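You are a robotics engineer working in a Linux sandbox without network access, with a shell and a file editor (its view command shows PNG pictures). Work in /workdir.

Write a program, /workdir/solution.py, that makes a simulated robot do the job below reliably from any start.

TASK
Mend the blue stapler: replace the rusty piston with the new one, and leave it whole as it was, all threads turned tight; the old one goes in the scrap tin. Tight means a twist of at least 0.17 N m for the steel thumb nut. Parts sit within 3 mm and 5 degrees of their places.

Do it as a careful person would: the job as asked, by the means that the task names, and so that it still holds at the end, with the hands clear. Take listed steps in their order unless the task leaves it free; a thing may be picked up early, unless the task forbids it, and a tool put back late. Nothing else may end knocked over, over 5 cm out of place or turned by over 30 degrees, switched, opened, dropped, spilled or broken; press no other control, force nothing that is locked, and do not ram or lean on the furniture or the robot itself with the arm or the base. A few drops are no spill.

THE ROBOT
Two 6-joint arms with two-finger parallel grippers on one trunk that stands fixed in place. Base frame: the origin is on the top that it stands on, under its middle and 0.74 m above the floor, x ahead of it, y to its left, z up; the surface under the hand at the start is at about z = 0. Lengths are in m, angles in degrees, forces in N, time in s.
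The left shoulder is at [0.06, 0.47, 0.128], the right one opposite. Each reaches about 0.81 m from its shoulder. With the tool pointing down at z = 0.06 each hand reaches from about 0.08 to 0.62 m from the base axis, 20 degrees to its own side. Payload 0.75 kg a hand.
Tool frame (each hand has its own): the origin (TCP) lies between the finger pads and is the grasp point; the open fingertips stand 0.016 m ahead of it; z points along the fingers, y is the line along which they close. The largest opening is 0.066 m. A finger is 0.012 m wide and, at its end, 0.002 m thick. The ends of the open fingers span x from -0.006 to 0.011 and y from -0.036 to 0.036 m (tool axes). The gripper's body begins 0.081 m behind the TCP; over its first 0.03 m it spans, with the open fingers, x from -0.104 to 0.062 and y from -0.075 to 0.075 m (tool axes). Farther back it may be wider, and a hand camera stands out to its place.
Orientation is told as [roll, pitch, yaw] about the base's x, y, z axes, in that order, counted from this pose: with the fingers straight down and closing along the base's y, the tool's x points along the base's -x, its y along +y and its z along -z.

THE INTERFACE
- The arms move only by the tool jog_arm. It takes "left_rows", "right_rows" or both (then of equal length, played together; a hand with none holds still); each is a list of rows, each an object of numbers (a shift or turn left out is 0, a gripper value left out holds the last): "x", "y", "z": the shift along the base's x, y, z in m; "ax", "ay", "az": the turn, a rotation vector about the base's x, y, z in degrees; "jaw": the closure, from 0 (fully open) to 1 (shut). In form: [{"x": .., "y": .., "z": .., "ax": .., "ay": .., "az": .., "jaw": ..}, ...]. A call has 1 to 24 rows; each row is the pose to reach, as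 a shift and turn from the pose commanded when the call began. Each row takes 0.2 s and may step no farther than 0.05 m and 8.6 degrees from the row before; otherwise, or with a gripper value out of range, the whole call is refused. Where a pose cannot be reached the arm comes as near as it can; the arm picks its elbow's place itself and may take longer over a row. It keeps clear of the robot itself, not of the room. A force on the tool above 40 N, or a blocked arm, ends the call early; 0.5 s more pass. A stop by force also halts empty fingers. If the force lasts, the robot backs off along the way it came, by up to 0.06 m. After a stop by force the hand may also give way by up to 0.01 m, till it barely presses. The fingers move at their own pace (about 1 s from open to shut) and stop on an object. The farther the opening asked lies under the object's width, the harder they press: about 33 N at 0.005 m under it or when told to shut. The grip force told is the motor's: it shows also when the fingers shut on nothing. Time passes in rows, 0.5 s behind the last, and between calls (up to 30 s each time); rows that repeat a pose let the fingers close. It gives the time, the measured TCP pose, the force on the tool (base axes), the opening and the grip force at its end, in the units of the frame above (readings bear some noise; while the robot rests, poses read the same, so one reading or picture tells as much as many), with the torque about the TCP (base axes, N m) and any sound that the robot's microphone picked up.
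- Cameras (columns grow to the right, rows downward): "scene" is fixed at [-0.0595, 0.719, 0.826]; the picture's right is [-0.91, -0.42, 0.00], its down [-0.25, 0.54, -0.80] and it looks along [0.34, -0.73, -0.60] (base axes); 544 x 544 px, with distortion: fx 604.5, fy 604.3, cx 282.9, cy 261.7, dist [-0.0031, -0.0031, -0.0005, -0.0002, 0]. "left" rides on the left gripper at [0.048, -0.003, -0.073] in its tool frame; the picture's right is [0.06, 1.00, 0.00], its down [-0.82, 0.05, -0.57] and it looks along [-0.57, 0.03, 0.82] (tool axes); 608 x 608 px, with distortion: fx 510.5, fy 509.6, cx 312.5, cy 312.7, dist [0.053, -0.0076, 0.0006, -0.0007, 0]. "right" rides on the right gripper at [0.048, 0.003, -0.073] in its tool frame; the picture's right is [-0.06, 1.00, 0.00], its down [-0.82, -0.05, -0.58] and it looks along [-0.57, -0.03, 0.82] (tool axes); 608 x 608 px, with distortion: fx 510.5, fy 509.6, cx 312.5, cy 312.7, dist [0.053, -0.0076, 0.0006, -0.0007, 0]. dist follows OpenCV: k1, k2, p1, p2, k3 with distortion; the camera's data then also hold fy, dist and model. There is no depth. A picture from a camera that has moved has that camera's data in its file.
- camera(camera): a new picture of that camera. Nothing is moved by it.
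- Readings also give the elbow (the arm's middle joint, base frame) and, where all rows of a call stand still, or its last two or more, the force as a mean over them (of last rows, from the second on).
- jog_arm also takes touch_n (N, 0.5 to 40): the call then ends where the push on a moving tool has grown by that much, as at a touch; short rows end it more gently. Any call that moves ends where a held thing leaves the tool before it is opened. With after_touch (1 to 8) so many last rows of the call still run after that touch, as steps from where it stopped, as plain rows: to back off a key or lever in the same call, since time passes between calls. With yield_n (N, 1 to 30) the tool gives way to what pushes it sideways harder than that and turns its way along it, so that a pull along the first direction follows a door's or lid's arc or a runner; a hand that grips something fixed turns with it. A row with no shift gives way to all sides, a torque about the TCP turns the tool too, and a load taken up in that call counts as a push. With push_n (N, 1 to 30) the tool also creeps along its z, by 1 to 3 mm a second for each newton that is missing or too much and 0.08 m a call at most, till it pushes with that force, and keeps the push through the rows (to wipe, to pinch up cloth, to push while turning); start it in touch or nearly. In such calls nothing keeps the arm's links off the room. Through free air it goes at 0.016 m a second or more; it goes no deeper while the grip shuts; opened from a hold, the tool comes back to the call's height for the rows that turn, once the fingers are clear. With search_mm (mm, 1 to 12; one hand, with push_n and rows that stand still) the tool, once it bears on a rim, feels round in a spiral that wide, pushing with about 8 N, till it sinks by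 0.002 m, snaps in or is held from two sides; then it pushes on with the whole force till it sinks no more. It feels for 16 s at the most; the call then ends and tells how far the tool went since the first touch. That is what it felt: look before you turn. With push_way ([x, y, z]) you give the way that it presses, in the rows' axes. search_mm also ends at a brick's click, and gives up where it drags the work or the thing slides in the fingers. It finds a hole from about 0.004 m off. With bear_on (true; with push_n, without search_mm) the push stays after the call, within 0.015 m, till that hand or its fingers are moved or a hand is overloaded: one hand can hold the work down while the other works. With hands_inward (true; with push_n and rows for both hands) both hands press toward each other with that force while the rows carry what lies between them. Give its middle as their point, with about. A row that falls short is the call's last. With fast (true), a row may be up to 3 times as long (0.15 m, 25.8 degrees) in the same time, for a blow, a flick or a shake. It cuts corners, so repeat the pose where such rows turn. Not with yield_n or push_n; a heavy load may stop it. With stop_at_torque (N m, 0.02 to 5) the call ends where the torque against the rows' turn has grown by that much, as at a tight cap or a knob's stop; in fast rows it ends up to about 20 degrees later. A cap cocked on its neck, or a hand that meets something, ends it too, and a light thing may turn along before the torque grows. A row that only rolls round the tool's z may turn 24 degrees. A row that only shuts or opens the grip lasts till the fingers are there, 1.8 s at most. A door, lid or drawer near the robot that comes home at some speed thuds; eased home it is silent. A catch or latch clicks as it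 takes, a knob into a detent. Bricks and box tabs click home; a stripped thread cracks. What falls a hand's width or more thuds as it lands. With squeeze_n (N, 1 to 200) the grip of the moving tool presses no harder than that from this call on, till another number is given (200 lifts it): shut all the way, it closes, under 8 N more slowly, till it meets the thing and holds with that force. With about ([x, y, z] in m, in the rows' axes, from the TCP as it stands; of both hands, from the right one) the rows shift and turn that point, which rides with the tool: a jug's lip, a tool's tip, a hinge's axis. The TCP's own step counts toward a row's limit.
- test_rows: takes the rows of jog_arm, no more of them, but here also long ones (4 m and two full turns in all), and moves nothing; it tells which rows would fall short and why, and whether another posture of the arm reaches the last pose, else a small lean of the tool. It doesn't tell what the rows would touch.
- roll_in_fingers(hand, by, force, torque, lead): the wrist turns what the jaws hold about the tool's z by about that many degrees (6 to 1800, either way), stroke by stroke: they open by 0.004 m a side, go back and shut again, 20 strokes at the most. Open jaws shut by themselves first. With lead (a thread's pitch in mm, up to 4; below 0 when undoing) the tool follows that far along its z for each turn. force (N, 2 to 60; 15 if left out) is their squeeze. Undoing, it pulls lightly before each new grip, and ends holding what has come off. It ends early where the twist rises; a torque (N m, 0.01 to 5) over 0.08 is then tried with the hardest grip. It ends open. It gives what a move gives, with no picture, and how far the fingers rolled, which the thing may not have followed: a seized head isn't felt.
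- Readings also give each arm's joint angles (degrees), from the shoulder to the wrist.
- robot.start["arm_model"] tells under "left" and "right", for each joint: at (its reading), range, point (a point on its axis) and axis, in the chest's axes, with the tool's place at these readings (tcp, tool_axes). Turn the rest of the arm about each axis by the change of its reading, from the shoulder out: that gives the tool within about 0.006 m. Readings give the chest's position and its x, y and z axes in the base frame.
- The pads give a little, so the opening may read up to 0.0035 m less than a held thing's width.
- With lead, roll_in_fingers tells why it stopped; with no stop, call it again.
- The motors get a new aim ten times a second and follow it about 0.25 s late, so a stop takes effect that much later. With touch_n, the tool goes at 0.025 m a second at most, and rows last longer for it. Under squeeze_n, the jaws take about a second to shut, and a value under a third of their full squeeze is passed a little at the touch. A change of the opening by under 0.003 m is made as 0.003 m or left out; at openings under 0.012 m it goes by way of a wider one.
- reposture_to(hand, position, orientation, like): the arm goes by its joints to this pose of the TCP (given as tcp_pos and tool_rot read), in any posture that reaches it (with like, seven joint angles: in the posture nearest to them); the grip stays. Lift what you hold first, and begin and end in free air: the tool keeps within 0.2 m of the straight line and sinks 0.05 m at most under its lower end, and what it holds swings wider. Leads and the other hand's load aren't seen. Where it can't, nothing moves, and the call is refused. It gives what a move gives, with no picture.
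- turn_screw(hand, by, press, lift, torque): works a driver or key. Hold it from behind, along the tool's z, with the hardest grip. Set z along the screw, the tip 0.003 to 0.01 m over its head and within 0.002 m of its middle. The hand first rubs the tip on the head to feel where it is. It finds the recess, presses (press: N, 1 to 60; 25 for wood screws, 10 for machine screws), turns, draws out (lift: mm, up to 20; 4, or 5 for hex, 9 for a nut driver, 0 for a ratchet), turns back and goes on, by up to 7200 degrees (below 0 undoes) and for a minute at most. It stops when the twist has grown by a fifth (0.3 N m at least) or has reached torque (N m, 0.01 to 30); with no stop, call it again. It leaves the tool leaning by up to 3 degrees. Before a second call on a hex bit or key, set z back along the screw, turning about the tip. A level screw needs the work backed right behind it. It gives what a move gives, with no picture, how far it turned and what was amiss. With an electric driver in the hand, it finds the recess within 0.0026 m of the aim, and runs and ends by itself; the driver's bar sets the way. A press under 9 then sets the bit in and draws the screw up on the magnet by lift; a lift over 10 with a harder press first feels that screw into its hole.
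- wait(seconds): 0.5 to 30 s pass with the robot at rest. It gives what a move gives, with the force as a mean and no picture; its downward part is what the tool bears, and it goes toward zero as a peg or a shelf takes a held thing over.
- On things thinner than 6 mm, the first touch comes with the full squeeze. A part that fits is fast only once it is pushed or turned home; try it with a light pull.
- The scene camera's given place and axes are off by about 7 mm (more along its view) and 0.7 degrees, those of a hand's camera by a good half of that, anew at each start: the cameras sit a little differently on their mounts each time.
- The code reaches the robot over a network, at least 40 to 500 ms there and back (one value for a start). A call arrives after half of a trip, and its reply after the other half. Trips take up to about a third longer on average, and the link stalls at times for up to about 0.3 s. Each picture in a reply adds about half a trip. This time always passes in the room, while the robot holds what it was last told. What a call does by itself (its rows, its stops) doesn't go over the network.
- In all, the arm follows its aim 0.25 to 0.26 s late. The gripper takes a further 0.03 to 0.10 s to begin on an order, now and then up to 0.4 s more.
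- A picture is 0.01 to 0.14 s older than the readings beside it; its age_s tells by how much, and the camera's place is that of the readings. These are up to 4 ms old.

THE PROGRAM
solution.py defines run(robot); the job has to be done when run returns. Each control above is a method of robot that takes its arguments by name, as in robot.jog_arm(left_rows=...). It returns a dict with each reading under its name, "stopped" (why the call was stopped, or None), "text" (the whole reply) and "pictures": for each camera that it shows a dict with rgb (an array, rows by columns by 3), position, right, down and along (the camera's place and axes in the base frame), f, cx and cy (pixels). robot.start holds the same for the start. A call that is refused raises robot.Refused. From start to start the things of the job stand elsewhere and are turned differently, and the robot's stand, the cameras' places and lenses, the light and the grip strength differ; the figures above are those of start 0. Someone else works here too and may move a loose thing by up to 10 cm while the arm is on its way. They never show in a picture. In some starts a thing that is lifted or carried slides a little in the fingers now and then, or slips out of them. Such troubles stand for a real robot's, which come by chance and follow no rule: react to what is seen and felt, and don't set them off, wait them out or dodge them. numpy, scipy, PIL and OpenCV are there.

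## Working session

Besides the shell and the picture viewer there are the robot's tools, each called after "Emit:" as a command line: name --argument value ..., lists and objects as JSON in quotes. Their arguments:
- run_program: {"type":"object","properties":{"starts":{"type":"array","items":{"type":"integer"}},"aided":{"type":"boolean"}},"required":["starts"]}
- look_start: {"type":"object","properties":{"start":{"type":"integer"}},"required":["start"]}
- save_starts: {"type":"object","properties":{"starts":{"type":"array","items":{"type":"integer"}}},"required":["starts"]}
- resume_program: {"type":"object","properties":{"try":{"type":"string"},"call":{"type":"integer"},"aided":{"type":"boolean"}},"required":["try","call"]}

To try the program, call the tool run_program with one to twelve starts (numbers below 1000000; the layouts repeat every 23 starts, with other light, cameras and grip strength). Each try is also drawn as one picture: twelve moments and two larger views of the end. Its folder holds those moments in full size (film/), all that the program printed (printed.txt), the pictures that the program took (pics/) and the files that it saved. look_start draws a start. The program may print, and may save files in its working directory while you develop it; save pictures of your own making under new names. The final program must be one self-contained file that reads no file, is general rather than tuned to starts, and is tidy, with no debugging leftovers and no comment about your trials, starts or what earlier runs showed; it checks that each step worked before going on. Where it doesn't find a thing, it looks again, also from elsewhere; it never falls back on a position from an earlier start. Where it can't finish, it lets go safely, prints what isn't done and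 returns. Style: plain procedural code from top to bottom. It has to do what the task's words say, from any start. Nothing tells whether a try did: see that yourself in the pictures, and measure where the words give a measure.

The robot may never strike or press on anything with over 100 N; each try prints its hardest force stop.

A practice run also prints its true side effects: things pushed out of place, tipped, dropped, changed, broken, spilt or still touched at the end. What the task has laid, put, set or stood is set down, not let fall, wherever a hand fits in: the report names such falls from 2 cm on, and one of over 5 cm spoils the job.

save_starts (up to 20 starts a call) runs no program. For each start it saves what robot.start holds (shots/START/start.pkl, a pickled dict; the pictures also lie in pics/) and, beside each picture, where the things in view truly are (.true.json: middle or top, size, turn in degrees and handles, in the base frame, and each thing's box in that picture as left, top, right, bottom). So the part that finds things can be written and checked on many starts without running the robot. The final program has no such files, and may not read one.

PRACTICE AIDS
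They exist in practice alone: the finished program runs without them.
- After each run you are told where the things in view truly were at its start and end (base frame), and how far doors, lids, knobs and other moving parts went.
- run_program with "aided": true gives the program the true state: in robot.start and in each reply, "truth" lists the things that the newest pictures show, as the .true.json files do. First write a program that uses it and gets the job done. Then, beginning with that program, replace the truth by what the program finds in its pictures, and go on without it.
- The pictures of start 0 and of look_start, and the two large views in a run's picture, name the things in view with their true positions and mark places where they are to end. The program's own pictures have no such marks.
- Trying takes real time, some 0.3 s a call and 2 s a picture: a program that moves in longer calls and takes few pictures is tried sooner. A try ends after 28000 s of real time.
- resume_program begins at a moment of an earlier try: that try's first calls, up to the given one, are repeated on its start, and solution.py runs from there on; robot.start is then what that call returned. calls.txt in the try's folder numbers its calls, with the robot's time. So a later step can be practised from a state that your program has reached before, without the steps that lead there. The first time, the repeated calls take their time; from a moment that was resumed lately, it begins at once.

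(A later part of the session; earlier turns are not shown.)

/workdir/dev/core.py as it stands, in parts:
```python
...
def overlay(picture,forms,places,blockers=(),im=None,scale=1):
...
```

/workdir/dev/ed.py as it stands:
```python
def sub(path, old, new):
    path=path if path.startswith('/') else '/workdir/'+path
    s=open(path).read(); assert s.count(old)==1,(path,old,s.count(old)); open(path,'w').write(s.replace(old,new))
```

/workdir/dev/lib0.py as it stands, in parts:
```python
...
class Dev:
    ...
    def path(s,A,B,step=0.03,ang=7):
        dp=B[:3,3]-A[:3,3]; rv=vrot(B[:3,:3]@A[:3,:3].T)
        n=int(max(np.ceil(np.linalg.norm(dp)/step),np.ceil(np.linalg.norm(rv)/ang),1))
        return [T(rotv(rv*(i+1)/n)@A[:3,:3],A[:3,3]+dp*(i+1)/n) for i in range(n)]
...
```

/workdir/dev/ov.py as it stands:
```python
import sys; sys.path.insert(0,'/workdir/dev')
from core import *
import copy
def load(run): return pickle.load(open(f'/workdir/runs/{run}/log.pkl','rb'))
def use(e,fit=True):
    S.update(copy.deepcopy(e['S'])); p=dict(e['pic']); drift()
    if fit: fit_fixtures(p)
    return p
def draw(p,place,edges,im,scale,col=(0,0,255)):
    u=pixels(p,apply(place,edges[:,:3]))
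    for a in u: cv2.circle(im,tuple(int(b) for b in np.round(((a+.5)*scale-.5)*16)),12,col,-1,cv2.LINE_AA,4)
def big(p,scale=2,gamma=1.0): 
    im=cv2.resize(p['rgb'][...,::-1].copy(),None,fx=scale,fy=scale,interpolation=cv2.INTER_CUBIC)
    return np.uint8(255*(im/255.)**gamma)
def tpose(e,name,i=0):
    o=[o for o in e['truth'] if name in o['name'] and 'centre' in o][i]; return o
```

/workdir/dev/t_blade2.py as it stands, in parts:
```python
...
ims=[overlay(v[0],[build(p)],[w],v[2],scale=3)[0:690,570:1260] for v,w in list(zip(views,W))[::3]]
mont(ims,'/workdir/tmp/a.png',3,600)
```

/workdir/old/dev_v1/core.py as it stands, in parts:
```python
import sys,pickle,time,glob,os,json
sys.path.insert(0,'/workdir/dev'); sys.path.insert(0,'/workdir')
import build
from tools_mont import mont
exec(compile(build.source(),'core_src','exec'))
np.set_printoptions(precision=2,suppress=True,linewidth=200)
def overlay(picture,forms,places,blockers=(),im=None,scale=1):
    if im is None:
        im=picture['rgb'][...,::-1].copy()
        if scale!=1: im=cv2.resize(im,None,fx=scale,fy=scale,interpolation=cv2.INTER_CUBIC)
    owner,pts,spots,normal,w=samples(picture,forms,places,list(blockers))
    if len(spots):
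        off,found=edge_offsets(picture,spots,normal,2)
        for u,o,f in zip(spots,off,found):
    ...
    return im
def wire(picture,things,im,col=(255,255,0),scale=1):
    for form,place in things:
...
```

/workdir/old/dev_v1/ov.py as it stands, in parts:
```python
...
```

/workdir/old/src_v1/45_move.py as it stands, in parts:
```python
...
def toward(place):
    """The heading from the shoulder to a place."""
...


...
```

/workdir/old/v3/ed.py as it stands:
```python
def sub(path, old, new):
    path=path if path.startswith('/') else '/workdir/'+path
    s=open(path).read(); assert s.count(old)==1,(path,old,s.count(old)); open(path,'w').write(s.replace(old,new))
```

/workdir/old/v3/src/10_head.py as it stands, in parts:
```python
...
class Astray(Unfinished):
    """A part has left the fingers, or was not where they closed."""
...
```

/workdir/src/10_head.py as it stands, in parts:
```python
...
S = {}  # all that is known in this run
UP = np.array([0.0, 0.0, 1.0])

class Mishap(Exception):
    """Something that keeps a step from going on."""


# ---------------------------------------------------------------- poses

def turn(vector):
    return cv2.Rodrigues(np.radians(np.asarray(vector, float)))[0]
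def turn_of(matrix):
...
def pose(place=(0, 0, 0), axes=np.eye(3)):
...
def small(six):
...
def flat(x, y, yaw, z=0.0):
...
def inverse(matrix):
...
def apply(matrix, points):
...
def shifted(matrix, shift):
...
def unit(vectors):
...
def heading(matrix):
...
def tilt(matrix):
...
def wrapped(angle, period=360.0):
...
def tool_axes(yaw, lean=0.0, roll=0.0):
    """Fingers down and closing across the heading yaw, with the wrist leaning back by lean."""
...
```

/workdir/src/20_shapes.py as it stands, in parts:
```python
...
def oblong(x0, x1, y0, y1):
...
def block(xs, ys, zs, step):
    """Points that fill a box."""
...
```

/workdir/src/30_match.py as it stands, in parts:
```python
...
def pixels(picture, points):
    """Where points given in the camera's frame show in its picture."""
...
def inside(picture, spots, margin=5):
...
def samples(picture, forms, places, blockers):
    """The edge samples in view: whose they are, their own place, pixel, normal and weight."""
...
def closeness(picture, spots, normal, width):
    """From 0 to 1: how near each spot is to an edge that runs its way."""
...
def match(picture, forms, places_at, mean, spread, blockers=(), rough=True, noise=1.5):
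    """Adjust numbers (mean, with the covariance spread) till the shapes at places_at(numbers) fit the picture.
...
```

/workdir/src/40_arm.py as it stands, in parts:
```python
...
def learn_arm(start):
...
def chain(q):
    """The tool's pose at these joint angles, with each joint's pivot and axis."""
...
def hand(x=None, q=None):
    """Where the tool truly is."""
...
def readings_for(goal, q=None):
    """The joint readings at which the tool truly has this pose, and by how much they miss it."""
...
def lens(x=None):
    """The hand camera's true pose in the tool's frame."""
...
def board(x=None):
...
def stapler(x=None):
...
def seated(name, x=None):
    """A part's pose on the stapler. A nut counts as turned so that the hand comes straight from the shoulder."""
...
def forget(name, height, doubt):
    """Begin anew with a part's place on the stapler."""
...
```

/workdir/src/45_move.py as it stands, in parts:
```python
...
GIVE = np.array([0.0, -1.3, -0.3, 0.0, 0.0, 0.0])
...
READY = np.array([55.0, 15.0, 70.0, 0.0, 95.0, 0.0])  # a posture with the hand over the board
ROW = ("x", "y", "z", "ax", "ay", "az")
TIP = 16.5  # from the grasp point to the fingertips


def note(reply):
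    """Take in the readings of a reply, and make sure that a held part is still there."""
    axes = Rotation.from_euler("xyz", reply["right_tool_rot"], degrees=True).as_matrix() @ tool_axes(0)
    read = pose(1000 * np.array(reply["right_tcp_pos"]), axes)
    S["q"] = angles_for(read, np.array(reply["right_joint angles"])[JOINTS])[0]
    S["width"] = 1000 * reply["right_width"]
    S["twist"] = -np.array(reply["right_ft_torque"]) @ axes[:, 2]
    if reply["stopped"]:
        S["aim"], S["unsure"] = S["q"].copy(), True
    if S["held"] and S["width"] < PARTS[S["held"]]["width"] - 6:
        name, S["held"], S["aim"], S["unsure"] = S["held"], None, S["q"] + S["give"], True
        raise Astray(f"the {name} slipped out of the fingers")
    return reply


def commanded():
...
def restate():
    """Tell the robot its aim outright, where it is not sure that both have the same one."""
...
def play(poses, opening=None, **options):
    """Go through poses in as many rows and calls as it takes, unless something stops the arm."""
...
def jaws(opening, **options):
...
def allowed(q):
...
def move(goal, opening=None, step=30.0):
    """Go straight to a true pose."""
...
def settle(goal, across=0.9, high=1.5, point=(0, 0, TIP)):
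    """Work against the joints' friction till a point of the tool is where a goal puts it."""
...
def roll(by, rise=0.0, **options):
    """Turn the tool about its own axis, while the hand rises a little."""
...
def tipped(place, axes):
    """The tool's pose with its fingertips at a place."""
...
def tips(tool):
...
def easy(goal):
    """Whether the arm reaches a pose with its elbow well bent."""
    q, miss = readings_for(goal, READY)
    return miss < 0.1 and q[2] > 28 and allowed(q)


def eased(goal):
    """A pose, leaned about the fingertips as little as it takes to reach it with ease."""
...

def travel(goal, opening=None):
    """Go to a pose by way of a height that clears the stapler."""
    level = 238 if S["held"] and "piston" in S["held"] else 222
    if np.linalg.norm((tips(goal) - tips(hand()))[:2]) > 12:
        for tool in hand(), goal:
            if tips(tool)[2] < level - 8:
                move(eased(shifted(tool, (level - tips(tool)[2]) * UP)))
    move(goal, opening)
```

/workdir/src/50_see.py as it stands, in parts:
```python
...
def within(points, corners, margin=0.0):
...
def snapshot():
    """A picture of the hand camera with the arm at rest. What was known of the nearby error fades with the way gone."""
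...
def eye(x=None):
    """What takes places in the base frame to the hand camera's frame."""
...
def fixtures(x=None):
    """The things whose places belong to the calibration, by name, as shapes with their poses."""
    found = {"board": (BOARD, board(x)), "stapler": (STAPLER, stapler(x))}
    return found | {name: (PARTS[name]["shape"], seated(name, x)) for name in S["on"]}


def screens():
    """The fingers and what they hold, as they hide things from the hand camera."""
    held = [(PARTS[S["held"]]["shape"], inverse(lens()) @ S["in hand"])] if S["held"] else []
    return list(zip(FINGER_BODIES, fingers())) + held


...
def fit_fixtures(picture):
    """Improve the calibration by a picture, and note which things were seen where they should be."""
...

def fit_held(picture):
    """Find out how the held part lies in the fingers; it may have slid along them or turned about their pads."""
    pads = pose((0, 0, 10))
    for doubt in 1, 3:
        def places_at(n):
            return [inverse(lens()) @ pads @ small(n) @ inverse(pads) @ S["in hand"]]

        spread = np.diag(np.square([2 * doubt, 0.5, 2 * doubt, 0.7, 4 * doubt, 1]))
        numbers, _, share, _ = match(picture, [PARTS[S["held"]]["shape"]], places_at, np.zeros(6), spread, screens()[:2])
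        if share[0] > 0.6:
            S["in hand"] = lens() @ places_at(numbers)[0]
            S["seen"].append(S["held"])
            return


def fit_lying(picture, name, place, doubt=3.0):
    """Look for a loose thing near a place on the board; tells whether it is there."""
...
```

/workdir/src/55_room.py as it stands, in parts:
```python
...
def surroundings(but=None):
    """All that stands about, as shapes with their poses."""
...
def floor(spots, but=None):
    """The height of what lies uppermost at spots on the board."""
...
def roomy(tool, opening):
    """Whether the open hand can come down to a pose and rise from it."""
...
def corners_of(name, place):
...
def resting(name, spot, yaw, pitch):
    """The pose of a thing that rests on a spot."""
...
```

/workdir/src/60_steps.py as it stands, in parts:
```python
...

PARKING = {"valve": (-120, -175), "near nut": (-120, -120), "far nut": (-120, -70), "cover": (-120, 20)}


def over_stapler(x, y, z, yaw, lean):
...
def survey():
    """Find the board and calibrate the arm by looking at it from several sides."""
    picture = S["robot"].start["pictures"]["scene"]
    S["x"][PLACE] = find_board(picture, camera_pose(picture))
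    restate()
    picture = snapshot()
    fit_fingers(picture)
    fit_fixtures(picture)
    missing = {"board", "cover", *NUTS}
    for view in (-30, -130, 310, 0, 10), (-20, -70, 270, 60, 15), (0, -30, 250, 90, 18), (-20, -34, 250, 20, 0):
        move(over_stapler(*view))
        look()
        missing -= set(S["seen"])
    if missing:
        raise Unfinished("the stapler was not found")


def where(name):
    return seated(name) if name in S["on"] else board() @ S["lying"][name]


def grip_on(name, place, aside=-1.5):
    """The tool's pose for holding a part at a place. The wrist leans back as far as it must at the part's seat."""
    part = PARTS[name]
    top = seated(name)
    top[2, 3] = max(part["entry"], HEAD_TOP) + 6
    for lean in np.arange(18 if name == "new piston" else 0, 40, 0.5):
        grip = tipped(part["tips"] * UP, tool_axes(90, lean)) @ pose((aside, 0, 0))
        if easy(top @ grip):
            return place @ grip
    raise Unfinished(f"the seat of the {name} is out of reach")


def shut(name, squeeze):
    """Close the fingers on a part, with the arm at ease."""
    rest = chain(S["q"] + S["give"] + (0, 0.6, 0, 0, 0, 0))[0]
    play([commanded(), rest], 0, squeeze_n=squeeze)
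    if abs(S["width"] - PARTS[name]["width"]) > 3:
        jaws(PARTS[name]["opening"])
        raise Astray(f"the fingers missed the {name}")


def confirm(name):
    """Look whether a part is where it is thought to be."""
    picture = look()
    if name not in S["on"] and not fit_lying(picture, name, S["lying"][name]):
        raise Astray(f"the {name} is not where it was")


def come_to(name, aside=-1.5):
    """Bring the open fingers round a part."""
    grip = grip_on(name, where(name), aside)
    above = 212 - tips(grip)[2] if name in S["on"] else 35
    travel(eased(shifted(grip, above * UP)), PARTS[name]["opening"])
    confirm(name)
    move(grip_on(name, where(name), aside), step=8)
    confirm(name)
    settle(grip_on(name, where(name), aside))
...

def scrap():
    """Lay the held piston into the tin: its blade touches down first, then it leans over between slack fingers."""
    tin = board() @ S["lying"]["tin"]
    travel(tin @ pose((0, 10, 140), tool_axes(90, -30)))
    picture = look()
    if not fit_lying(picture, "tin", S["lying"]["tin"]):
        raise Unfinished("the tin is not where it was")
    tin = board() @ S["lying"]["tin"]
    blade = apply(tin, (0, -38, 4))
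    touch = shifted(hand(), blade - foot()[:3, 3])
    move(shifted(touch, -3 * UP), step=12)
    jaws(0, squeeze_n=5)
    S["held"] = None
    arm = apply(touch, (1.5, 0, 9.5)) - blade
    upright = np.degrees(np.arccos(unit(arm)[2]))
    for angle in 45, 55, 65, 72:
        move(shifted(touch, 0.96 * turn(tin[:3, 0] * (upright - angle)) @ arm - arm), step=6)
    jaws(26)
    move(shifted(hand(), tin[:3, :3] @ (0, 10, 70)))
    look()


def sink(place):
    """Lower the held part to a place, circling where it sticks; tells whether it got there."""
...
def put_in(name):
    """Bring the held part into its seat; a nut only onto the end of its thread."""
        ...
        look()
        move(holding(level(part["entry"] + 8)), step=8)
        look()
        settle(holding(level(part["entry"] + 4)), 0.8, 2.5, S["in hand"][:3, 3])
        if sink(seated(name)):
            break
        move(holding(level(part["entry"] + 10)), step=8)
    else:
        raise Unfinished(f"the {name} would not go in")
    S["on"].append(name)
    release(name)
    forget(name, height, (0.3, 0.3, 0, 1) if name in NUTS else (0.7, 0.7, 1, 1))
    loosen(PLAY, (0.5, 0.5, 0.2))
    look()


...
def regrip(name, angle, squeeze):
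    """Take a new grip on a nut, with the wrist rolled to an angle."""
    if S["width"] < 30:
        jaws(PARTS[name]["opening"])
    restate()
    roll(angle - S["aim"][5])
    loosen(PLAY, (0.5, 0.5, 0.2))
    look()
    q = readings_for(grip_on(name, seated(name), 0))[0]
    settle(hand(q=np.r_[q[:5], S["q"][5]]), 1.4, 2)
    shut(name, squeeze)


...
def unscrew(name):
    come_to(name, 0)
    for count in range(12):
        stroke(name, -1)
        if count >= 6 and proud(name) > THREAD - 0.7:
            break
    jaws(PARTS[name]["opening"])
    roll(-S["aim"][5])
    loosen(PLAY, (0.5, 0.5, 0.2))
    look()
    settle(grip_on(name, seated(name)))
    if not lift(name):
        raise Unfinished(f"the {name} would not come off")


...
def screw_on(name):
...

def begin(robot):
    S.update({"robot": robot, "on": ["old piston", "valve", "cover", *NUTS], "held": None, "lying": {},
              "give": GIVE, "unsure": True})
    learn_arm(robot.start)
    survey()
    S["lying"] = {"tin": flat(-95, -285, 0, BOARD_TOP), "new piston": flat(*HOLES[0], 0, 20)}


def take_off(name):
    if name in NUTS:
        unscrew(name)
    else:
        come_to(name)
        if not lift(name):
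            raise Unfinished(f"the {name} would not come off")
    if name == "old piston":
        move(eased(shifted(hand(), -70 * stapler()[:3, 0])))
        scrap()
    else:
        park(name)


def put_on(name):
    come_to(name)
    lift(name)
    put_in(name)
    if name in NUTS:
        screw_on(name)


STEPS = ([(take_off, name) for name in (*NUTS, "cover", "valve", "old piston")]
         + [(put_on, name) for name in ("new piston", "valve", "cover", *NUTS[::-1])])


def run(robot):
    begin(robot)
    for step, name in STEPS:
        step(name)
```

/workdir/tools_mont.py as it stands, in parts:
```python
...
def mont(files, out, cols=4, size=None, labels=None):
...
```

```bash
cd /workdir; python3 - <<'E'
import sys; sys.path.insert(0,'dev')
from ed import sub
sub('src/10_head.py','''class Mishap(Exception):
    """Something that keeps a step from going on."""
''','''class Mishap(Exception):
    """Something went wrong in a step, which may be tried again."""


class Unfinished(Exception):
    """A step cannot be done."""
''')
sub('src/45_move.py','''    if S["held"] and S["width"] < PARTS[S["held"]]["width"] - 6:
        name, S["held"], S["aim"], S["unsure"] = S["held"], None, S["q"] + S["give"], True
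        raise Astray(''','''    if S["held"] and (S["width"] < PARTS[S["held"]]["width"] - 6 or "left the tool" in (reply["stopped"] or "")):
        name, S["held"], S["aim"], S["unsure"] = S["held"], None, S["q"] + S["give"], True
        raise Mishap(''')
s=open('src/45_move.py').read().replace('Unfinished','Mishap')
s=s.replace('''    """Whether the arm reaches a pose with its elbow well bent."""
    q, miss = readings_for(goal, READY)
    return miss < 0.1 and q[2] > 28 and allowed(q)''','''    """Whether the arm reaches a pose with its elbow and wrist well bent, and its joints short of their ends."""
    q, miss = readings_for(goal, READY)
    return miss < 0.1 and q[2] > 28 and abs(q[3]) < 100 and 18 < q[4] < 120 and abs(q[5]) < 160 and allowed(q)''')
a=s.index('def travel(')
s=s[:a]+'''def aloft(tool):
    """A pose, raised till the hand and its load clear the stapler."""
    level = 238 if S["held"] in PISTONS else 222
    return eased(shifted(tool, (level - tips(tool)[2]) * UP)) if tips(tool)[2] < level - 8 else tool


def travel(goal, opening=None):
    """Go to a pose by way of a height that clears the stapler."""
    swing = np.linalg.norm(turn_of(goal @ inverse(hand())))
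    if np.linalg.norm((tips(goal) - tips(hand()))[:2]) > 12 or swing > 25:
        if tips(aloft(hand()))[2] > tips(hand())[2]:
            move(aloft(hand()))
        if swing > 75:
            restate()
            roll(readings_for(aloft(goal), READY)[0][5] - S["aim"][5])
        if aloft(goal) is not goal:
            move(aloft(goal))
    move(goal, opening)


'''
s=s.replace('''TIP = 16.5  # from the grasp point to the fingertips
''','''TIP = 16.5  # from the grasp point to the fingertips
HOVER = 35.0  # how far short of a loose part the hand stops to look at it
''')
open('src/45_move.py','w').write(s)

s=open('src/50_see.py').read()
s=s.replace('(PARTS[name]["shape"], seated(name, x))','(LOOSE[name]["upright"], seated(name, x))')
s=s.replace('(PARTS[S["held"]]["shape"], inverse(lens()) @ S["in hand"])','(LOOSE[S["held"]]["whole"], inverse(lens()) @ S["in hand"])')
a=s.index('def fit_held(')
s=s[:a]+'''def form_of(name, view):
    """The shape to match for a loose thing that has this pose in the camera's frame."""
    return LOOSE[name]["upright" if unit(inverse(view)[:3, 3])[2] > 0.6 else "whole"]


def nudged(place, pivot, six):
    """A pose, shifted and turned about a pivot."""
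    return pose(pivot) @ small(six) @ pose(-np.asarray(pivot)) @ place


def fit_held(picture):
    """Find out how the held part lies in the fingers; it may have slid along them or turned about their pads."""
    def places_at(numbers):
        return [inverse(lens()) @ nudged(S["in hand"], (0, 0, 10), numbers)]

    form = form_of(S["held"], places_at(np.zeros(6))[0])
    for doubt in 1, 3:
        spread = np.diag(np.square([2 * doubt, 0.5, 2 * doubt, 0.7, 4 * doubt, 1]))
        numbers, _, share, _ = match(picture, [form], places_at, np.zeros(6), spread, screens()[:2])
        if share[0] > 0.6:
            S["in hand"] = lens() @ places_at(numbers)[0]
            S["seen"].append(S["held"])
            return


def fit_blade(picture):
    """Find out by the end of its blade how the held piston is turned about its own axis."""
    def places_at(numbers):
        return 2 * [inverse(lens()) @ S["in hand"] @ nudged(np.eye(4), (0, 0, 53), numbers)]

    spread, best = np.diag(np.square([0.3, 0.3, 0.3, 1, 1, 8])), (0.7, np.zeros(6))
    for spin in range(-90, 90, 15):
        numbers, _, share, amount = match(picture, [BLADE, UPRIGHT_PISTON], places_at, spin * np.eye(6)[5], spread,
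                                          screens()[:2])
        merit = share[0] - abs(numbers[5]) / 900
        if amount[0] > 6 and share[1] > 0.6 and merit > best[0]:
            best = (merit, numbers)
    S["in hand"] = lens() @ places_at(best[1])[0]


def look():
    """Take a picture and bring the calibration and the held part's place up to date."""
    picture = snapshot()
    fit_fixtures(picture)
    if S["held"]:
        fit_held(picture)
    if S["held"] == "new piston":
        fit_blade(picture)
    return picture


'''
open('src/50_see.py','w').write(s)
E
cat > src/57_search.py <<'E'
# ---------------------------------------------------------------- finding loose things

RESTING, ASKEW = (3, 3, 0.3, 0.3, 0.3, 3), (3, 3, 3, 6, 6, 6)  # the doubts about a loose thing's pose


def in_view(but=None):
    """All that stands about, with its poses in the hand camera's frame."""
    view = eye()
    return [(form, view @ place) for form, place in surroundings(but)]


def fit_loose(picture, name, place, doubt):
    """Match a thing near a pose on the board. Gives the fit's merit, above 0 where it is good, and the pose."""
    view, middle = eye() @ board(), apply(place, LOOSE[name]["middle"] * UP)
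    numbers, _, share, amount = match(picture, [form_of(name, view @ place)], lambda n: [view @ nudged(place, middle, n)],
                                      np.zeros(6), np.diag(np.square(doubt)), screens() + in_view(name))
    return (share[0] - 0.65) * amount[0] * (amount[0] > 12), nudged(place, middle, numbers)


def unexplained(picture, name, place):
    """Whether the edges of a thing at a pose are mostly other ones than those of the things that are known."""
    view = eye() @ board() @ place
    own = samples(picture, [form_of(name, view)], [view], screens())[2]
    known = samples(picture, *zip(*in_view(name)), screens())[2]
    return not len(known) or np.mean(np.linalg.norm(own[:, None] - known, axis=2).min(1) > 4) > 0.5


def guesses(name, near, radius):
    """The ways in which a lost thing may lie near a spot: a kind, an attitude, places for it and a doubt."""
    spots = block((-radius, radius), (-radius, radius), (0, 0), 3) + near
    spots[:, 2] = floor(spots, name)
    spots = spots[spots[:, 2] < 200]
    for pitch in LOOSE[name]["rests"]:
        for yaw in np.arange(-90, 270 if pitch % 180 else 90, 7.5) if pitch % 180 or name in ("cover", "tin") else [0]:
            yield pitch, resting(name, np.zeros(3), yaw, pitch), spots, RESTING
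    guides = [(*PARTS[name]["seat"], PARTS[name]["entry"])] if name in PARTS else []
    for x, y, low, high in guides + [(*hole, 20, 20) for hole in HOLES if name == "new piston"]:
        if np.abs(near[:2] - (x, y)).max() < radius + 25:
            yield (y, 0), np.eye(4), block((x, x), (y, y), (low, high), 2), RESTING
            for lean in block((-21, 21), (-21, 21), (0, 0), 7):
                yield (y, 1), pose(axes=turn(lean)), block((x - 9, x + 9), (y - 9, y + 9), (low, high), 3), ASKEW


def best_fit(picture, name, near, radius):
    """The pose near a spot of the board at which a thing fits a picture best, or None."""
    view, found = eye() @ board(), {}
    for kind, attitude, places, doubt in guesses(name, near, radius):
        places = places[inside(picture, pixels(picture, apply(view, places + apply(attitude, LOOSE[name]["middle"] * UP))))]
        if len(places):
            typical = view @ shifted(attitude, places[np.linalg.norm(places - places.mean(0), axis=1).argmin()])
            _, points, _, normal, _ = samples(picture, [form_of(name, typical)], [typical], [])
            some = slice(None, None, len(points) // 40 + 1)
            spots = pixels(picture, apply(view, apply(attitude, points[some]) + places[:, None]))
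            score = closeness(picture, spots, normal[some], 3).sum(1) / (len(normal[some]) + 1)
            found.setdefault(kind, []).extend(
                (score[k], shifted(attitude, places[k]), doubt) for k in np.argsort(-score)[:30])
    best = (0, None)
    for options in found.values():
        options.sort(key=lambda option: -option[0])
        for _ in range(4):
            if options:
                _, guess, doubt = options[0]
                options = [option for option in options if np.linalg.norm((option[1] - guess)[:3, 3]) > 8]
                merit, place = fit_loose(picture, name, guess, doubt)
                if merit > best[0] and unexplained(picture, name, place):
                    best = (merit, place)
    return best[1]


def look_at(spot, yaw):
    """Take a picture of a spot on the board from above the stapler's height, as steeply as the arm allows."""
    target = apply(board(), np.r_[spot[:2], min(floor(spot[None])[0], COVER_TOP)])
    for lean in range(-30, 35, 5):
        tool = tipped(240 * UP, board()[:3, :3] @ tool_axes(yaw, lean))
        start, ray = apply(tool @ lens(), (0, 0, 0)), (tool @ lens())[:3, :3] @ (0, -0.15, 1)
        tool = shifted(tool, target - start - ray * (target - start)[2] / ray[2])
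        if easy(tool):
            travel(tool, None if S["held"] else 66)
            break
    return look()


def search(name, near):
    """Look for a thing from ever farther round a spot of the board, till two pictures agree on it."""
    spots = sorted(block((-220, 100), (-380, 220), (0, 0), 120), key=lambda spot: np.linalg.norm((spot - near)[:2]))
    for yaw in 90, 60:
        for spot in [np.array(near), *spots]:
            place = best_fit(look_at(spot, yaw), name, spot, 150)
            if place is not None:
                middle = corners_of(name, place).mean(0)
                place = best_fit(look_at(middle, 150 - yaw), name, middle, 24)
            if place is not None:
                S["lying"][name] = place
                return
    raise Unfinished(f"the {name} was not found")


def still_there(picture, name):
    """Whether a loose thing lies where it is thought to; else its place is forgotten."""
    place = S["lying"].pop(name)
    for doubt in RESTING, ASKEW:
        merit, fitted = fit_loose(picture, name, place, doubt)
        if merit > 0:
            S["lying"][name] = fitted
            return True
    return False


E
python3 - <<'E'
s=open('/workdir/src/60_steps.py').read()
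a=s.index('def where('); b=s.index('def scrap(')
s=s[:a]+'''def where(name):
    return seated(name) if name in S["on"] else board() @ S["lying"][name]


def usual_grip(name, aside=-1.5):
    """The tool's pose in the frame of a part that it holds. The wrist leans back as far as it must at the seat."""
    part = PARTS[name]
    top = seated(name)
    top[2, 3] = max(part["entry"], HEAD_TOP) + 6
    for lean in np.arange(18 if name == "new piston" else 0, 40, 0.5):
        grip = tipped(part["tips"] * UP, tool_axes(90, lean)) @ pose((aside, 0, 0))
        if easy(top @ grip):
            return grip
    raise Unfinished(f"the seat of the {name} is out of reach")


def pitches(name):
    """The pitches at which a part may be set down, each with its rank; upright comes first."""
    return [(rank, side * pitch) for rank, pitch in enumerate((0,) * (name == "new piston") + LOOSE[name]["rests"])
            for side in ((1, -1) if pitch % 180 else (1,))]


def odd_grip(name):
    """The grip on a part, however it lies, that has room and lets it be set down most nearly upright."""
    place, middle, options = where(name), LOOSE[name]["middle"] * UP, []
    ground = floor(apply(S["lying"][name], [middle]), name)[0]
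    for lean in range(-180, 180, 5):
        rests = [(rank, abs(wrapped(lean + pitch))) for rank, pitch in pitches(name)]
        later = min(100 * rank + 0.3 * slant + 4 * max(slant - 45, 0) for rank, slant in rests)
        for spin in range(0, 360, 180 if name == "cover" else 15):
            tool = place @ flat(0, 0, spin) @ tipped(middle, tool_axes(90, lean)) @ pose((-3, 0, 4.5))
            if tool[2, 2] < -0.5 and abs(tool[2, 1]) < 0.45:
                tool = shifted(tool, np.clip(ground + 1.5 - apply(tool, FINGER_POINTS)[:, 2].min(), 0, 3.5) * UP)
                aside = abs(wrapped(heading(tool) - 180 - toward(place[:3, 3])))
                cost = later + 0.3 * (180 - tilt(tool)) + 100 * abs(tool[2, 1]) - 4 * tool[2, 0] + 0.03 * aside
                options.append((cost, spin, tool))
    for _, spin, tool in sorted(options, key=lambda option: option[0]):
        if roomy(tool, PARTS[name]["opening"]):
            S["lying"][name] = S["lying"][name] @ flat(0, 0, spin)
            return inverse(where(name)) @ tool
    raise Unfinished(f"the {name} lies where the hand cannot take it")


def shut(name, squeeze):
    """Close the fingers on a part, with the arm at ease."""
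    rest = chain(S["q"] + S["give"] + (0, 0.6, 0, 0, 0, 0))[0]
    play([commanded(), rest], 0, squeeze_n=squeeze)
    if abs(S["width"] - PARTS[name]["width"]) > 3:
        raise Mishap(f"the fingers missed the {name}")


def confirm(name):
    """Look whether a part is where it is thought to be."""
    picture = look()
    if name not in S["on"] and not still_there(picture, name):
        raise Mishap(f"the {name} is not where it was")


def come_to(name, grip):
    """Bring the open fingers round a part."""
    tool = where(name) @ grip
    back = (212 - tips(tool)[2]) * UP if name in S["on"] else -HOVER * tool[:3, 2]
    travel(eased(shifted(tool, back)), PARTS[name]["opening"])
    confirm(name)
    move(where(name) @ grip, step=8)
    confirm(name)
    settle(where(name) @ grip)


def foot():
    """The pose of the held part."""
    return hand() @ S["in hand"]


def holding(place):
    """The tool's pose that puts the held part at a place."""
    return place @ inverse(S["in hand"])


def lift(name):
    """Grip a part, raise it clear of what guides it and make sure that it came along."""
    part, place = PARTS[name], where(name)
    shut(name, part["squeeze"])
    S["held"], S["in hand"] = name, inverse(hand()) @ place
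    S["on"] = [other for other in S["on"] if other != name]
    S["lying"].pop(name, None)
    if place[2, 3] > 85:
        rise = max(part["entry"] + 10 - place[2, 3], HEAD_TOP + 10 - place[2, 3], 15)
    else:
        rise = 62 if name in PISTONS else 20
    move(shifted(hand(), rise * UP), step=6)
    look()
    if foot()[2, 3] < place[2, 3] + rise - 13:
        S["held"] = None
        raise Mishap(f"the {name} did not come along")


def release(name):
    """Open the fingers and draw them up and off."""
    S["held"] = None
    jaws(PARTS[name]["opening"])
    move(shifted(hand(), 25 * UP), step=10)


def berths(name):
    """The free poses on the board for setting the held part down, the best first."""
    spots = [S["lying"]["tin"][:2, 3]] if name == "old piston" else [PARKING.get(name, STRIP[0]), *STRIP]
    for _, pitch in pitches(name):
        limit = 80 if name == "new piston" else 55
        if tilt(pose(axes=turn((pitch + 180, 0, 0))) @ inverse(S["in hand"])) < limit:
            for spot in HOLES if name == "new piston" and pitch == 0 else spots:
                ground = floor(np.array([spot]))[0]
                for yaw in sorted(range(-180, 180, 10), key=abs):
                    place = resting(name, np.r_[spot, ground], yaw, pitch)
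                    corners = corners_of(name, place)
                    around = block(*zip(corners.min(0)[:2] - 10, corners.max(0)[:2] + 10), (0, 0), 4)
                    if ground > BLOCK_TOP - 1 and spot in HOLES:
                        yield flat(*spot, yaw, 20)
                    elif ground < 20 and np.ptp(floor(around)) < 1:
                        yield place


def park(name):
    """Set the held part down at a free place, as nearly upright as the grip allows."""
    place = next((place for place in berths(name) if roomy(holding(board() @ place), PARTS[name]["opening"])), None)
    if place is None:
        raise Unfinished(f"there is no place to put the {name} down")
    in_block = name == "new piston" and tilt(place) < 1
    travel(holding(shifted(board() @ place, (62 if in_block else 20) * UP)))
    look()
    if in_block:
        settle(holding(shifted(board() @ place, 48 * UP)), 0.8, 2.5, S["in hand"][:3, 3])
        sink(board() @ place)
    else:
        for beyond in 5, 9, 13:
            move(holding(shifted(board() @ place, -beyond * UP)), step=8)
            if foot()[2, 3] < place[2, 3] + 2:
                break
    place[:2, 3] = apply(inverse(board()), foot()[:3, 3])[:2]
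    S["lying"][name] = place if tilt(place) > 1 or name in ("cover", "new piston") else pose(place[:3, 3])
    release(name)
    confirm(name)


'''+s[b:]
s=s.replace('''"cover": (-120, 20)}
''','''"cover": (-120, 20)}
STRIP = [(-120, y) for y in range(-190, 100, 20)]  # further places beside the stapler
''')
s=s.replace('''    picture = look()
    if not fit_lying(picture, "tin", S["lying"]["tin"]):
        raise Unfinished("the tin is not where it was")
    tin = board() @ S["lying"]["tin"]
''','''    if not still_there(look(), "tin"):
        search("tin", apply(inverse(board()), tin[:3, 3]))
        return scrap()
    tin = board() @ S["lying"]["tin"]
''')
s=s.replace('''    move(shifted(hand(), tin[:3, :3] @ (0, 10, 70)))
    look()
''','''    move(shifted(hand(), tin[:3, :3] @ (0, 10, 70)))
''')
s=s.replace('raise Unfinished(f"the {name} would not go in")','raise Mishap(f"the {name} would not go in")')
s=s.replace('grip_on(name, seated(name), 0)','seated(name) @ usual_grip(name, 0)').replace('come_to(name, 0)','come_to(name, usual_grip(name, 0))')
s=s.replace('''    settle(grip_on(name, seated(name)))
    if not lift(name):
        raise Unfinished(f"the {name} would not come off")
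''','''    settle(seated(name) @ usual_grip(name))
''')
a=s.index('def begin(')
s=s[:a]+'''def begin(robot):
    S.update({"robot": robot, "on": ["old piston", "valve", "cover", *NUTS], "held": None, "lying": {},
              "give": GIVE, "unsure": True})
    learn_arm(robot.start)
    survey()
    for name in "tin", "new piston":
        search(name, np.r_[BLOCK_PLAN.mean(0), 0] - (60, 0, 0))


def in_order(name):
    """Whether a loose part is as it should be: the old piston in the tin, any other ready to be taken as usual."""
    place = S["lying"][name]
    if name == "old piston":
        return within(apply(inverse(S["lying"]["tin"]), corners_of(name, place))[:, :2], oblong(-52, 52, -72, 72)).all()
    return tilt(place) < 6 and place[2, 3] < 25 and roomy(where(name) @ usual_grip(name), PARTS[name]["opening"])


def set_in_order(name):
    """Move a loose part, and turn it over where need be, till it is as it should be."""
    for _ in range(5):
        if in_order(name):
            return
        come_to(name, odd_grip(name))
        lift(name)
        park(name)
    raise Unfinished(f"the {name} could not be set right")


def locate(name):
    """Search for a part whose place is not known; it may have fallen back onto its seat."""
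    if name not in S["on"] and name not in S["lying"]:
        search(name, apply(inverse(board()), tips(hand())) * (1, 1, 0))
        off = inverse(stapler() @ pose(PARTS[name]["seat"])) @ where(name)
        if np.hypot(*off[:2, 3]) < 2.5 and tilt(off) < 4 and -3 < off[2, 3] < 2 + THREAD * (name in NUTS):
            del S["lying"][name]
            S["on"].append(name)
            forget(name, max(off[2, 3], 0), (0.7, 0.7, 1, 1))


def take_off(name):
    if name in S["on"]:
        if name in NUTS:
            unscrew(name)
        else:
            come_to(name, usual_grip(name))
        lift(name)
        if name == "old piston":
            move(eased(shifted(hand(), -70 * stapler()[:3, 0])))
            scrap()
            locate(name)
        else:
            park(name)
    set_in_order(name)


def put_on(name):
    if name not in S["on"]:
        set_in_order(name)
        come_to(name, usual_grip(name))
        lift(name)
        put_in(name)
    if name in NUTS:
        screw_on(name)


STEPS = ([(take_off, name) for name in (*NUTS, "cover", "valve", "old piston")]
         + [(put_on, name) for name in ("new piston", "valve", "cover", *NUTS[::-1])])


def let_go():
    """Empty the hand: a held part is set down, anything else is let go where it is."""
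    if S["held"]:
        park(S["held"])
    else:
        restate()
        jaws(min(max(S["width"] + 12, 24), 66))


def achieve(step, name):
    """Do a step, and after a mishap take it up again from the state that things are in."""
    for attempt in range(8):
        try:
            if attempt:
                let_go()
            locate(name)
            return step(name)
        except (Mishap, S["robot"].Refused) as mishap:
            print(f"Mishap: {mishap}.")
    raise Unfinished(f"too much went wrong with the {name}")


def run(robot):
    begin(robot)
    for step, name in STEPS:
        achieve(step, name)
'''
open('/workdir/src/60_steps.py','w').write(s)
E
cat > dev/t_blade3.py <<'E'
from ov import *
import core
B=pickle.load(open('/workdir/tmp/blades.pkl','rb'))
m0=core.match; R=[]
def m(*a,**k):
    r=m0(*a,**k); R.append(r); return r
core.match=m
for e in B:
    p=use(e); fit_held(p); R.clear(); t=time.time(); a=foot(); fit_blade(p); b=foot()
    tr=[o for o in e['truth'] if 'new p' in o['name']][0]
    R.sort(key=lambda r:-r[2][0])
    other=[r for r in R if abs(wrapped(r[0][5]-R[0][0][5],180))>5]
    print(e['run'][-3:],e['n'],'true %d'%(tr['yaw']+90),'got %.1f'%heading(b),'moved',(b-a)[:3,3].round(1),'best',R[0][0][5].round(1),R[0][2].round(2),R[0][3].round(),'other',other[0][0][5].round(),other[0][2][0].round(2),'%.1fs'%(time.time()-t))
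E
cd dev; python3 t_blade3.py
```

```text
rt5 253 true 0 got -0.6 moved [0.1 0.1 0. ] best -0.3 [0.98 0.97] [26. 62.] other -7.0 0.88 0.6s
rt5 258 true 0 got -0.2 moved [-0.1  0.1  0. ] best 0.1 [0.89 0.98] [26. 62.] other -21.0 0.43 0.6s
rt5 261 true 0 got 2.3 moved [-0.1  0.1  0. ] best 2.4 [0.89 0.97] [26. 62.] other -4.0 0.84 0.7s
t13 256 true 0 got -0.3 moved [0.1 0.  0. ] best -0.8 [0.92 1.  ] [28. 62.] other -7.0 0.91 0.7s
t13 261 true 0 got 0.5 moved [-0.1  0.1  0. ] best -0.1 [0.86 1.  ] [28. 62.] other -20.0 0.56 0.7s
t13 264 true 0 got -0.4 moved [0.  0.1 0.1] best -1.0 [0.84 1.  ] [28. 62.] other -6.0 0.81 0.7s
101 257 true 0 got -0.9 moved [0.1 0.1 0.1] best -0.6 [0.92 1.  ] [26. 56.] other -7.0 0.87 0.6s
101 262 true 0 got -1.1 moved [-0.1  0.1  0. ] best -0.4 [0.86 1.  ] [26. 57.] other -6.0 0.79 0.6s
101 265 true 0 got -1.2 moved [0.  0.1 0. ] best -0.8 [0.89 1.  ] [26. 57.] other -7.0 0.76 0.6s
102 254 true 0 got 1.7 moved [0.  0.1 0. ] best 0.7 [0.96 0.99] [27. 64.] other -6.0 0.84 0.6s
102 259 true 0 got 0.8 moved [-0.1  0.1  0.1] best 0.1 [0.95 0.98] [27. 64.] other -18.0 0.59 0.7s
102 262 true 0 got 0.6 moved [0.  0.2 0.1] best -0.2 [0.97 0.98] [27. 64.] other 23.0 0.63 0.7s
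103 264 true 0 got -3.2 moved [0.1 0.1 0. ] best -2.3 [0.95 0.96] [27. 61.] other 4.0 0.8 0.6s
103 269 true -1 got 1.0 moved [-0.1  0.2  0.1] best 2.2 [0.89 0.97] [27. 62.] other -5.0 0.83 0.6s
103 272 true 0 got -2.4 moved [0.1 0.2 0.1] best -1.4 [0.88 0.99] [28. 62.] other -7.0 0.82 0.7s
104 261 true 0 got 0.3 moved [-0.   0.1  0. ] best -0.2 [0.95 1.  ] [25. 62.] other -8.0 0.89 0.6s
104 266 true 0 got 4.9 moved [-0.1 -0.  -0. ] best 4.6 [0.84 0.95] [25. 62.] other -5.0 0.8 0.6s
104 269 true 0 got -0.3 moved [0.  0.1 0. ] best -0.6 [0.82 0.96] [25. 62.] other -25.0 0.48 0.7s
105 254 true 0 got 2.0 moved [0.1 0.1 0. ] best 1.2 [0.95 0.96] [25. 63.] other -6.0 0.81 0.6s
105 259 true -1 got 0.7 moved [-0.1  0.2  0.1] best 0.7 [0.94 0.97] [25. 62.] other 24.0 0.51 0.6s
105 262 true 0 got 0.7 moved [0.  0.2 0.1] best 0.5 [0.91 0.97] [25. 62.] other 19.0 0.51 0.6s
106 255 true 0 got -0.3 moved [0.1 0.2 0. ] best -0.4 [0.92 1.  ] [29. 57.] other -21.0 0.58 0.6s
106 260 true 0 got -0.8 moved [-0.   0.1  0. ] best -0.8 [0.95 0.97] [30. 57.] other -19.0 0.7 0.7s
106 263 true 0 got -1.1 moved [0.  0.1 0. ] best -1.1 [0.86 1.  ] [30. 57.] other -6.0 0.84 0.7s
107 250 true 0 got -0.1 moved [0.1 0.2 0. ] best -0.5 [0.97 0.96] [30. 58.] other 19.0 0.54 0.7s
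107 255 true 0 got -0.4 moved [-0.   0.2  0. ] best -0.7 [0.95 0.99] [30. 58.] other 21.0 0.68 0.7s
107 258 true 0 got 3.3 moved [0. 0. 0.] best 2.9 [0.9  0.98] [30. 58.] other -22.0 0.84 0.7s
108 248 true 0 got -0.3 moved [0.  0.1 0. ] best -0.5 [0.99 1.  ] [27. 56.] other -21.0 0.62 0.7s
108 253 true 0 got -0.5 moved [-0.1 -0.   0. ] best -0.5 [0.88 0.98] [28. 56.] other 19.0 0.53 0.7s
108 256 true 0 got -0.6 moved [-0.  0.  0.] best -0.6 [0.92 1.  ] [28. 56.] other 21.0 0.52 0.7s
109 257 true 0 got -0.3 moved [0. 0. 0.] best -0.7 [0.94 1.  ] [29. 60.] other -6.0 0.93 0.7s
109 262 true 0 got 0.5 moved [-0.2  0.1  0. ] best 0.1 [0.96 1.  ] [29. 60.] other -18.0 0.61 0.7s
109 265 true 0 got 0.0 moved [-0. -0.  0.] best -0.8 [0.72 1.  ] [29. 61.] other -8.0 0.7 0.7s
110 251 true 0 got -0.2 moved [-0.1  0.1  0. ] best 0.0 [1.   0.97] [24. 60.] other 23.0 0.65 0.7s
110 256 true -9 got -9.2 moved [-0.1  0.1  0. ] best -8.7 [0.83 0.99] [24. 59.] other -14.0 0.81 0.7s
110 259 true -9 got -5.8 moved [-0.   0.1  0. ] best -5.4 [0.92 0.96] [24. 59.] other -18.0 0.64 0.7s
111 254 true 0 got -0.3 moved [0.  0.2 0.1] best -0.2 [0.96 0.98] [26. 58.] other -6.0 0.89 0.7s
111 259 true 0 got 5.3 moved [-0.1  0.   0. ] best 5.3 [0.85 0.97] [26. 59.] other 0.0 0.83 0.7s
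111 262 true 0 got -0.1 moved [-0.   0.1  0. ] best -0.2 [0.98 0.97] [26. 58.] other -19.0 0.52 0.7s
112 247 true 0 got -3.4 moved [0.1 0.1 0. ] best -3.6 [0.95 1.  ] [26. 57.] other 3.0 0.86 0.6s
112 252 true 0 got 0.4 moved [-0.1  0.1  0.1] best 0.5 [0.93 0.98] [27. 58.] other -18.0 0.68 0.7s
112 255 true 0 got -0.2 moved [0.1 0.2 0.1] best -0.3 [0.96 0.98] [26. 57.] other -18.0 0.57 0.7s
```

```bash
cd /workdir; ls src; python3 - <<'E'
import sys; sys.path.insert(0,'dev')
from ed import sub
sub('src/50_see.py','''    spread, best = np.diag(np.square([0.3, 0.3, 0.3, 1, 1, 8])), (0.7, np.zeros(6))
    for spin in range(-90, 90, 15):
        numbers, _, share, amount = match(picture, [BLADE, UPRIGHT_PISTON], places_at, spin * np.eye(6)[5], spread,
                                          screens()[:2])
        merit = share[0] - abs(numbers[5]) / 900
        if amount[0] > 6 and share[1] > 0.6 and merit > best[0]:
            best = (merit, numbers)
''','''    spread, best = np.diag(np.square([0.3, 0.3, 0.3, 1, 1, 8])), (0.65, np.zeros(6))
    for spin in range(-90, 90, 15):
        numbers = spin * np.eye(6)[5]
        for rough in True, False, False:
            numbers, _, share, amount = match(picture, [BLADE, UPRIGHT_PISTON], places_at, numbers, spread,
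                                              screens()[:2], rough)
        merit = share[0] - min(abs(numbers[5]) / 100, 0.1)
        if amount[0] > 6 and share[1] > 0.6 and merit > best[0]:
            best = (merit, numbers)
''')
E
cd dev; python3 t_blade3.py | awk '{printf "%s/%s %s:%s  ", $1,$2,$4,$6; if (NR%6==0) print ""}'
```

```text
10_head.py
20_shapes.py
30_match.py
40_arm.py
45_move.py
50_see.py
55_room.py
57_search.py
60_steps.py
rt5/253 0:-0.5  rt5/258 0:-0.3  rt5/261 0:-0.3  t13/256 0:0.3  t13/261 0:-0.9  t13/264 0:-0.9  
101/257 0:-0.9  101/262 0:-1.7  101/265 0:-1.3  102/254 0:2.3  102/259 0:-0.2  102/262 0:0.6  
103/264 0:-3.8  103/269 -1:-1.3  103/272 0:-2.4  104/261 0:1.2  104/266 0:0.2  104/269 0:-0.3  
105/254 0:1.7  105/259 -1:0.8  105/262 0:0.8  106/255 0:-2.5  106/260 0:-0.7  106/263 0:-3.3  
107/250 0:-0.1  107/255 0:-0.4  107/258 0:0.1  108/248 0:-0.2  108/253 0:0.2  108/256 0:-0.5  
109/257 0:2.4  109/262 0:0.4  109/265 0:-0.4  110/251 0:-0.3  110/256 -9:-4.7  110/259 -9:-4.8  
111/254 0:-0.2  111/259 0:0.2  111/262 0:0.0  112/247 0:-0.1  112/252 0:0.3  112/255 0:-0.2  
```

```bash
cd /workdir; cat > dev/t_blade4.py <<'E'
from ov import *
B=pickle.load(open('/workdir/tmp/blades.pkl','rb'))
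ims=[]
for e in B:
    if (e['run'][-3:],e['n']) not in (('110',256),('110',259),('103',264),('106',263),('109',257),('102',254)): continue
    p=use(e); fit_held(p); fit_blade(p); V=inverse(lens())@S['in hand']
    c=pixels(p,apply(V,(0,0,4))).astype(int); k=7
    im=big(p,k,0.6); raw=im.copy()
    overlay(p,[BLADE,UPRIGHT_PISTON],[V,V],screens()[:2],im=im,scale=k)
    cut=lambda m:m[max(c[1]-22,0)*k:(c[1]+26)*k,(c[0]-36)*k:(c[0]+36)*k]
    ims+=[cut(raw),cut(im)]
mont(ims,'/workdir/tmp/a.png',4)
E
cd dev; python3 t_blade4.py && echo ok
```

```text
ok
```

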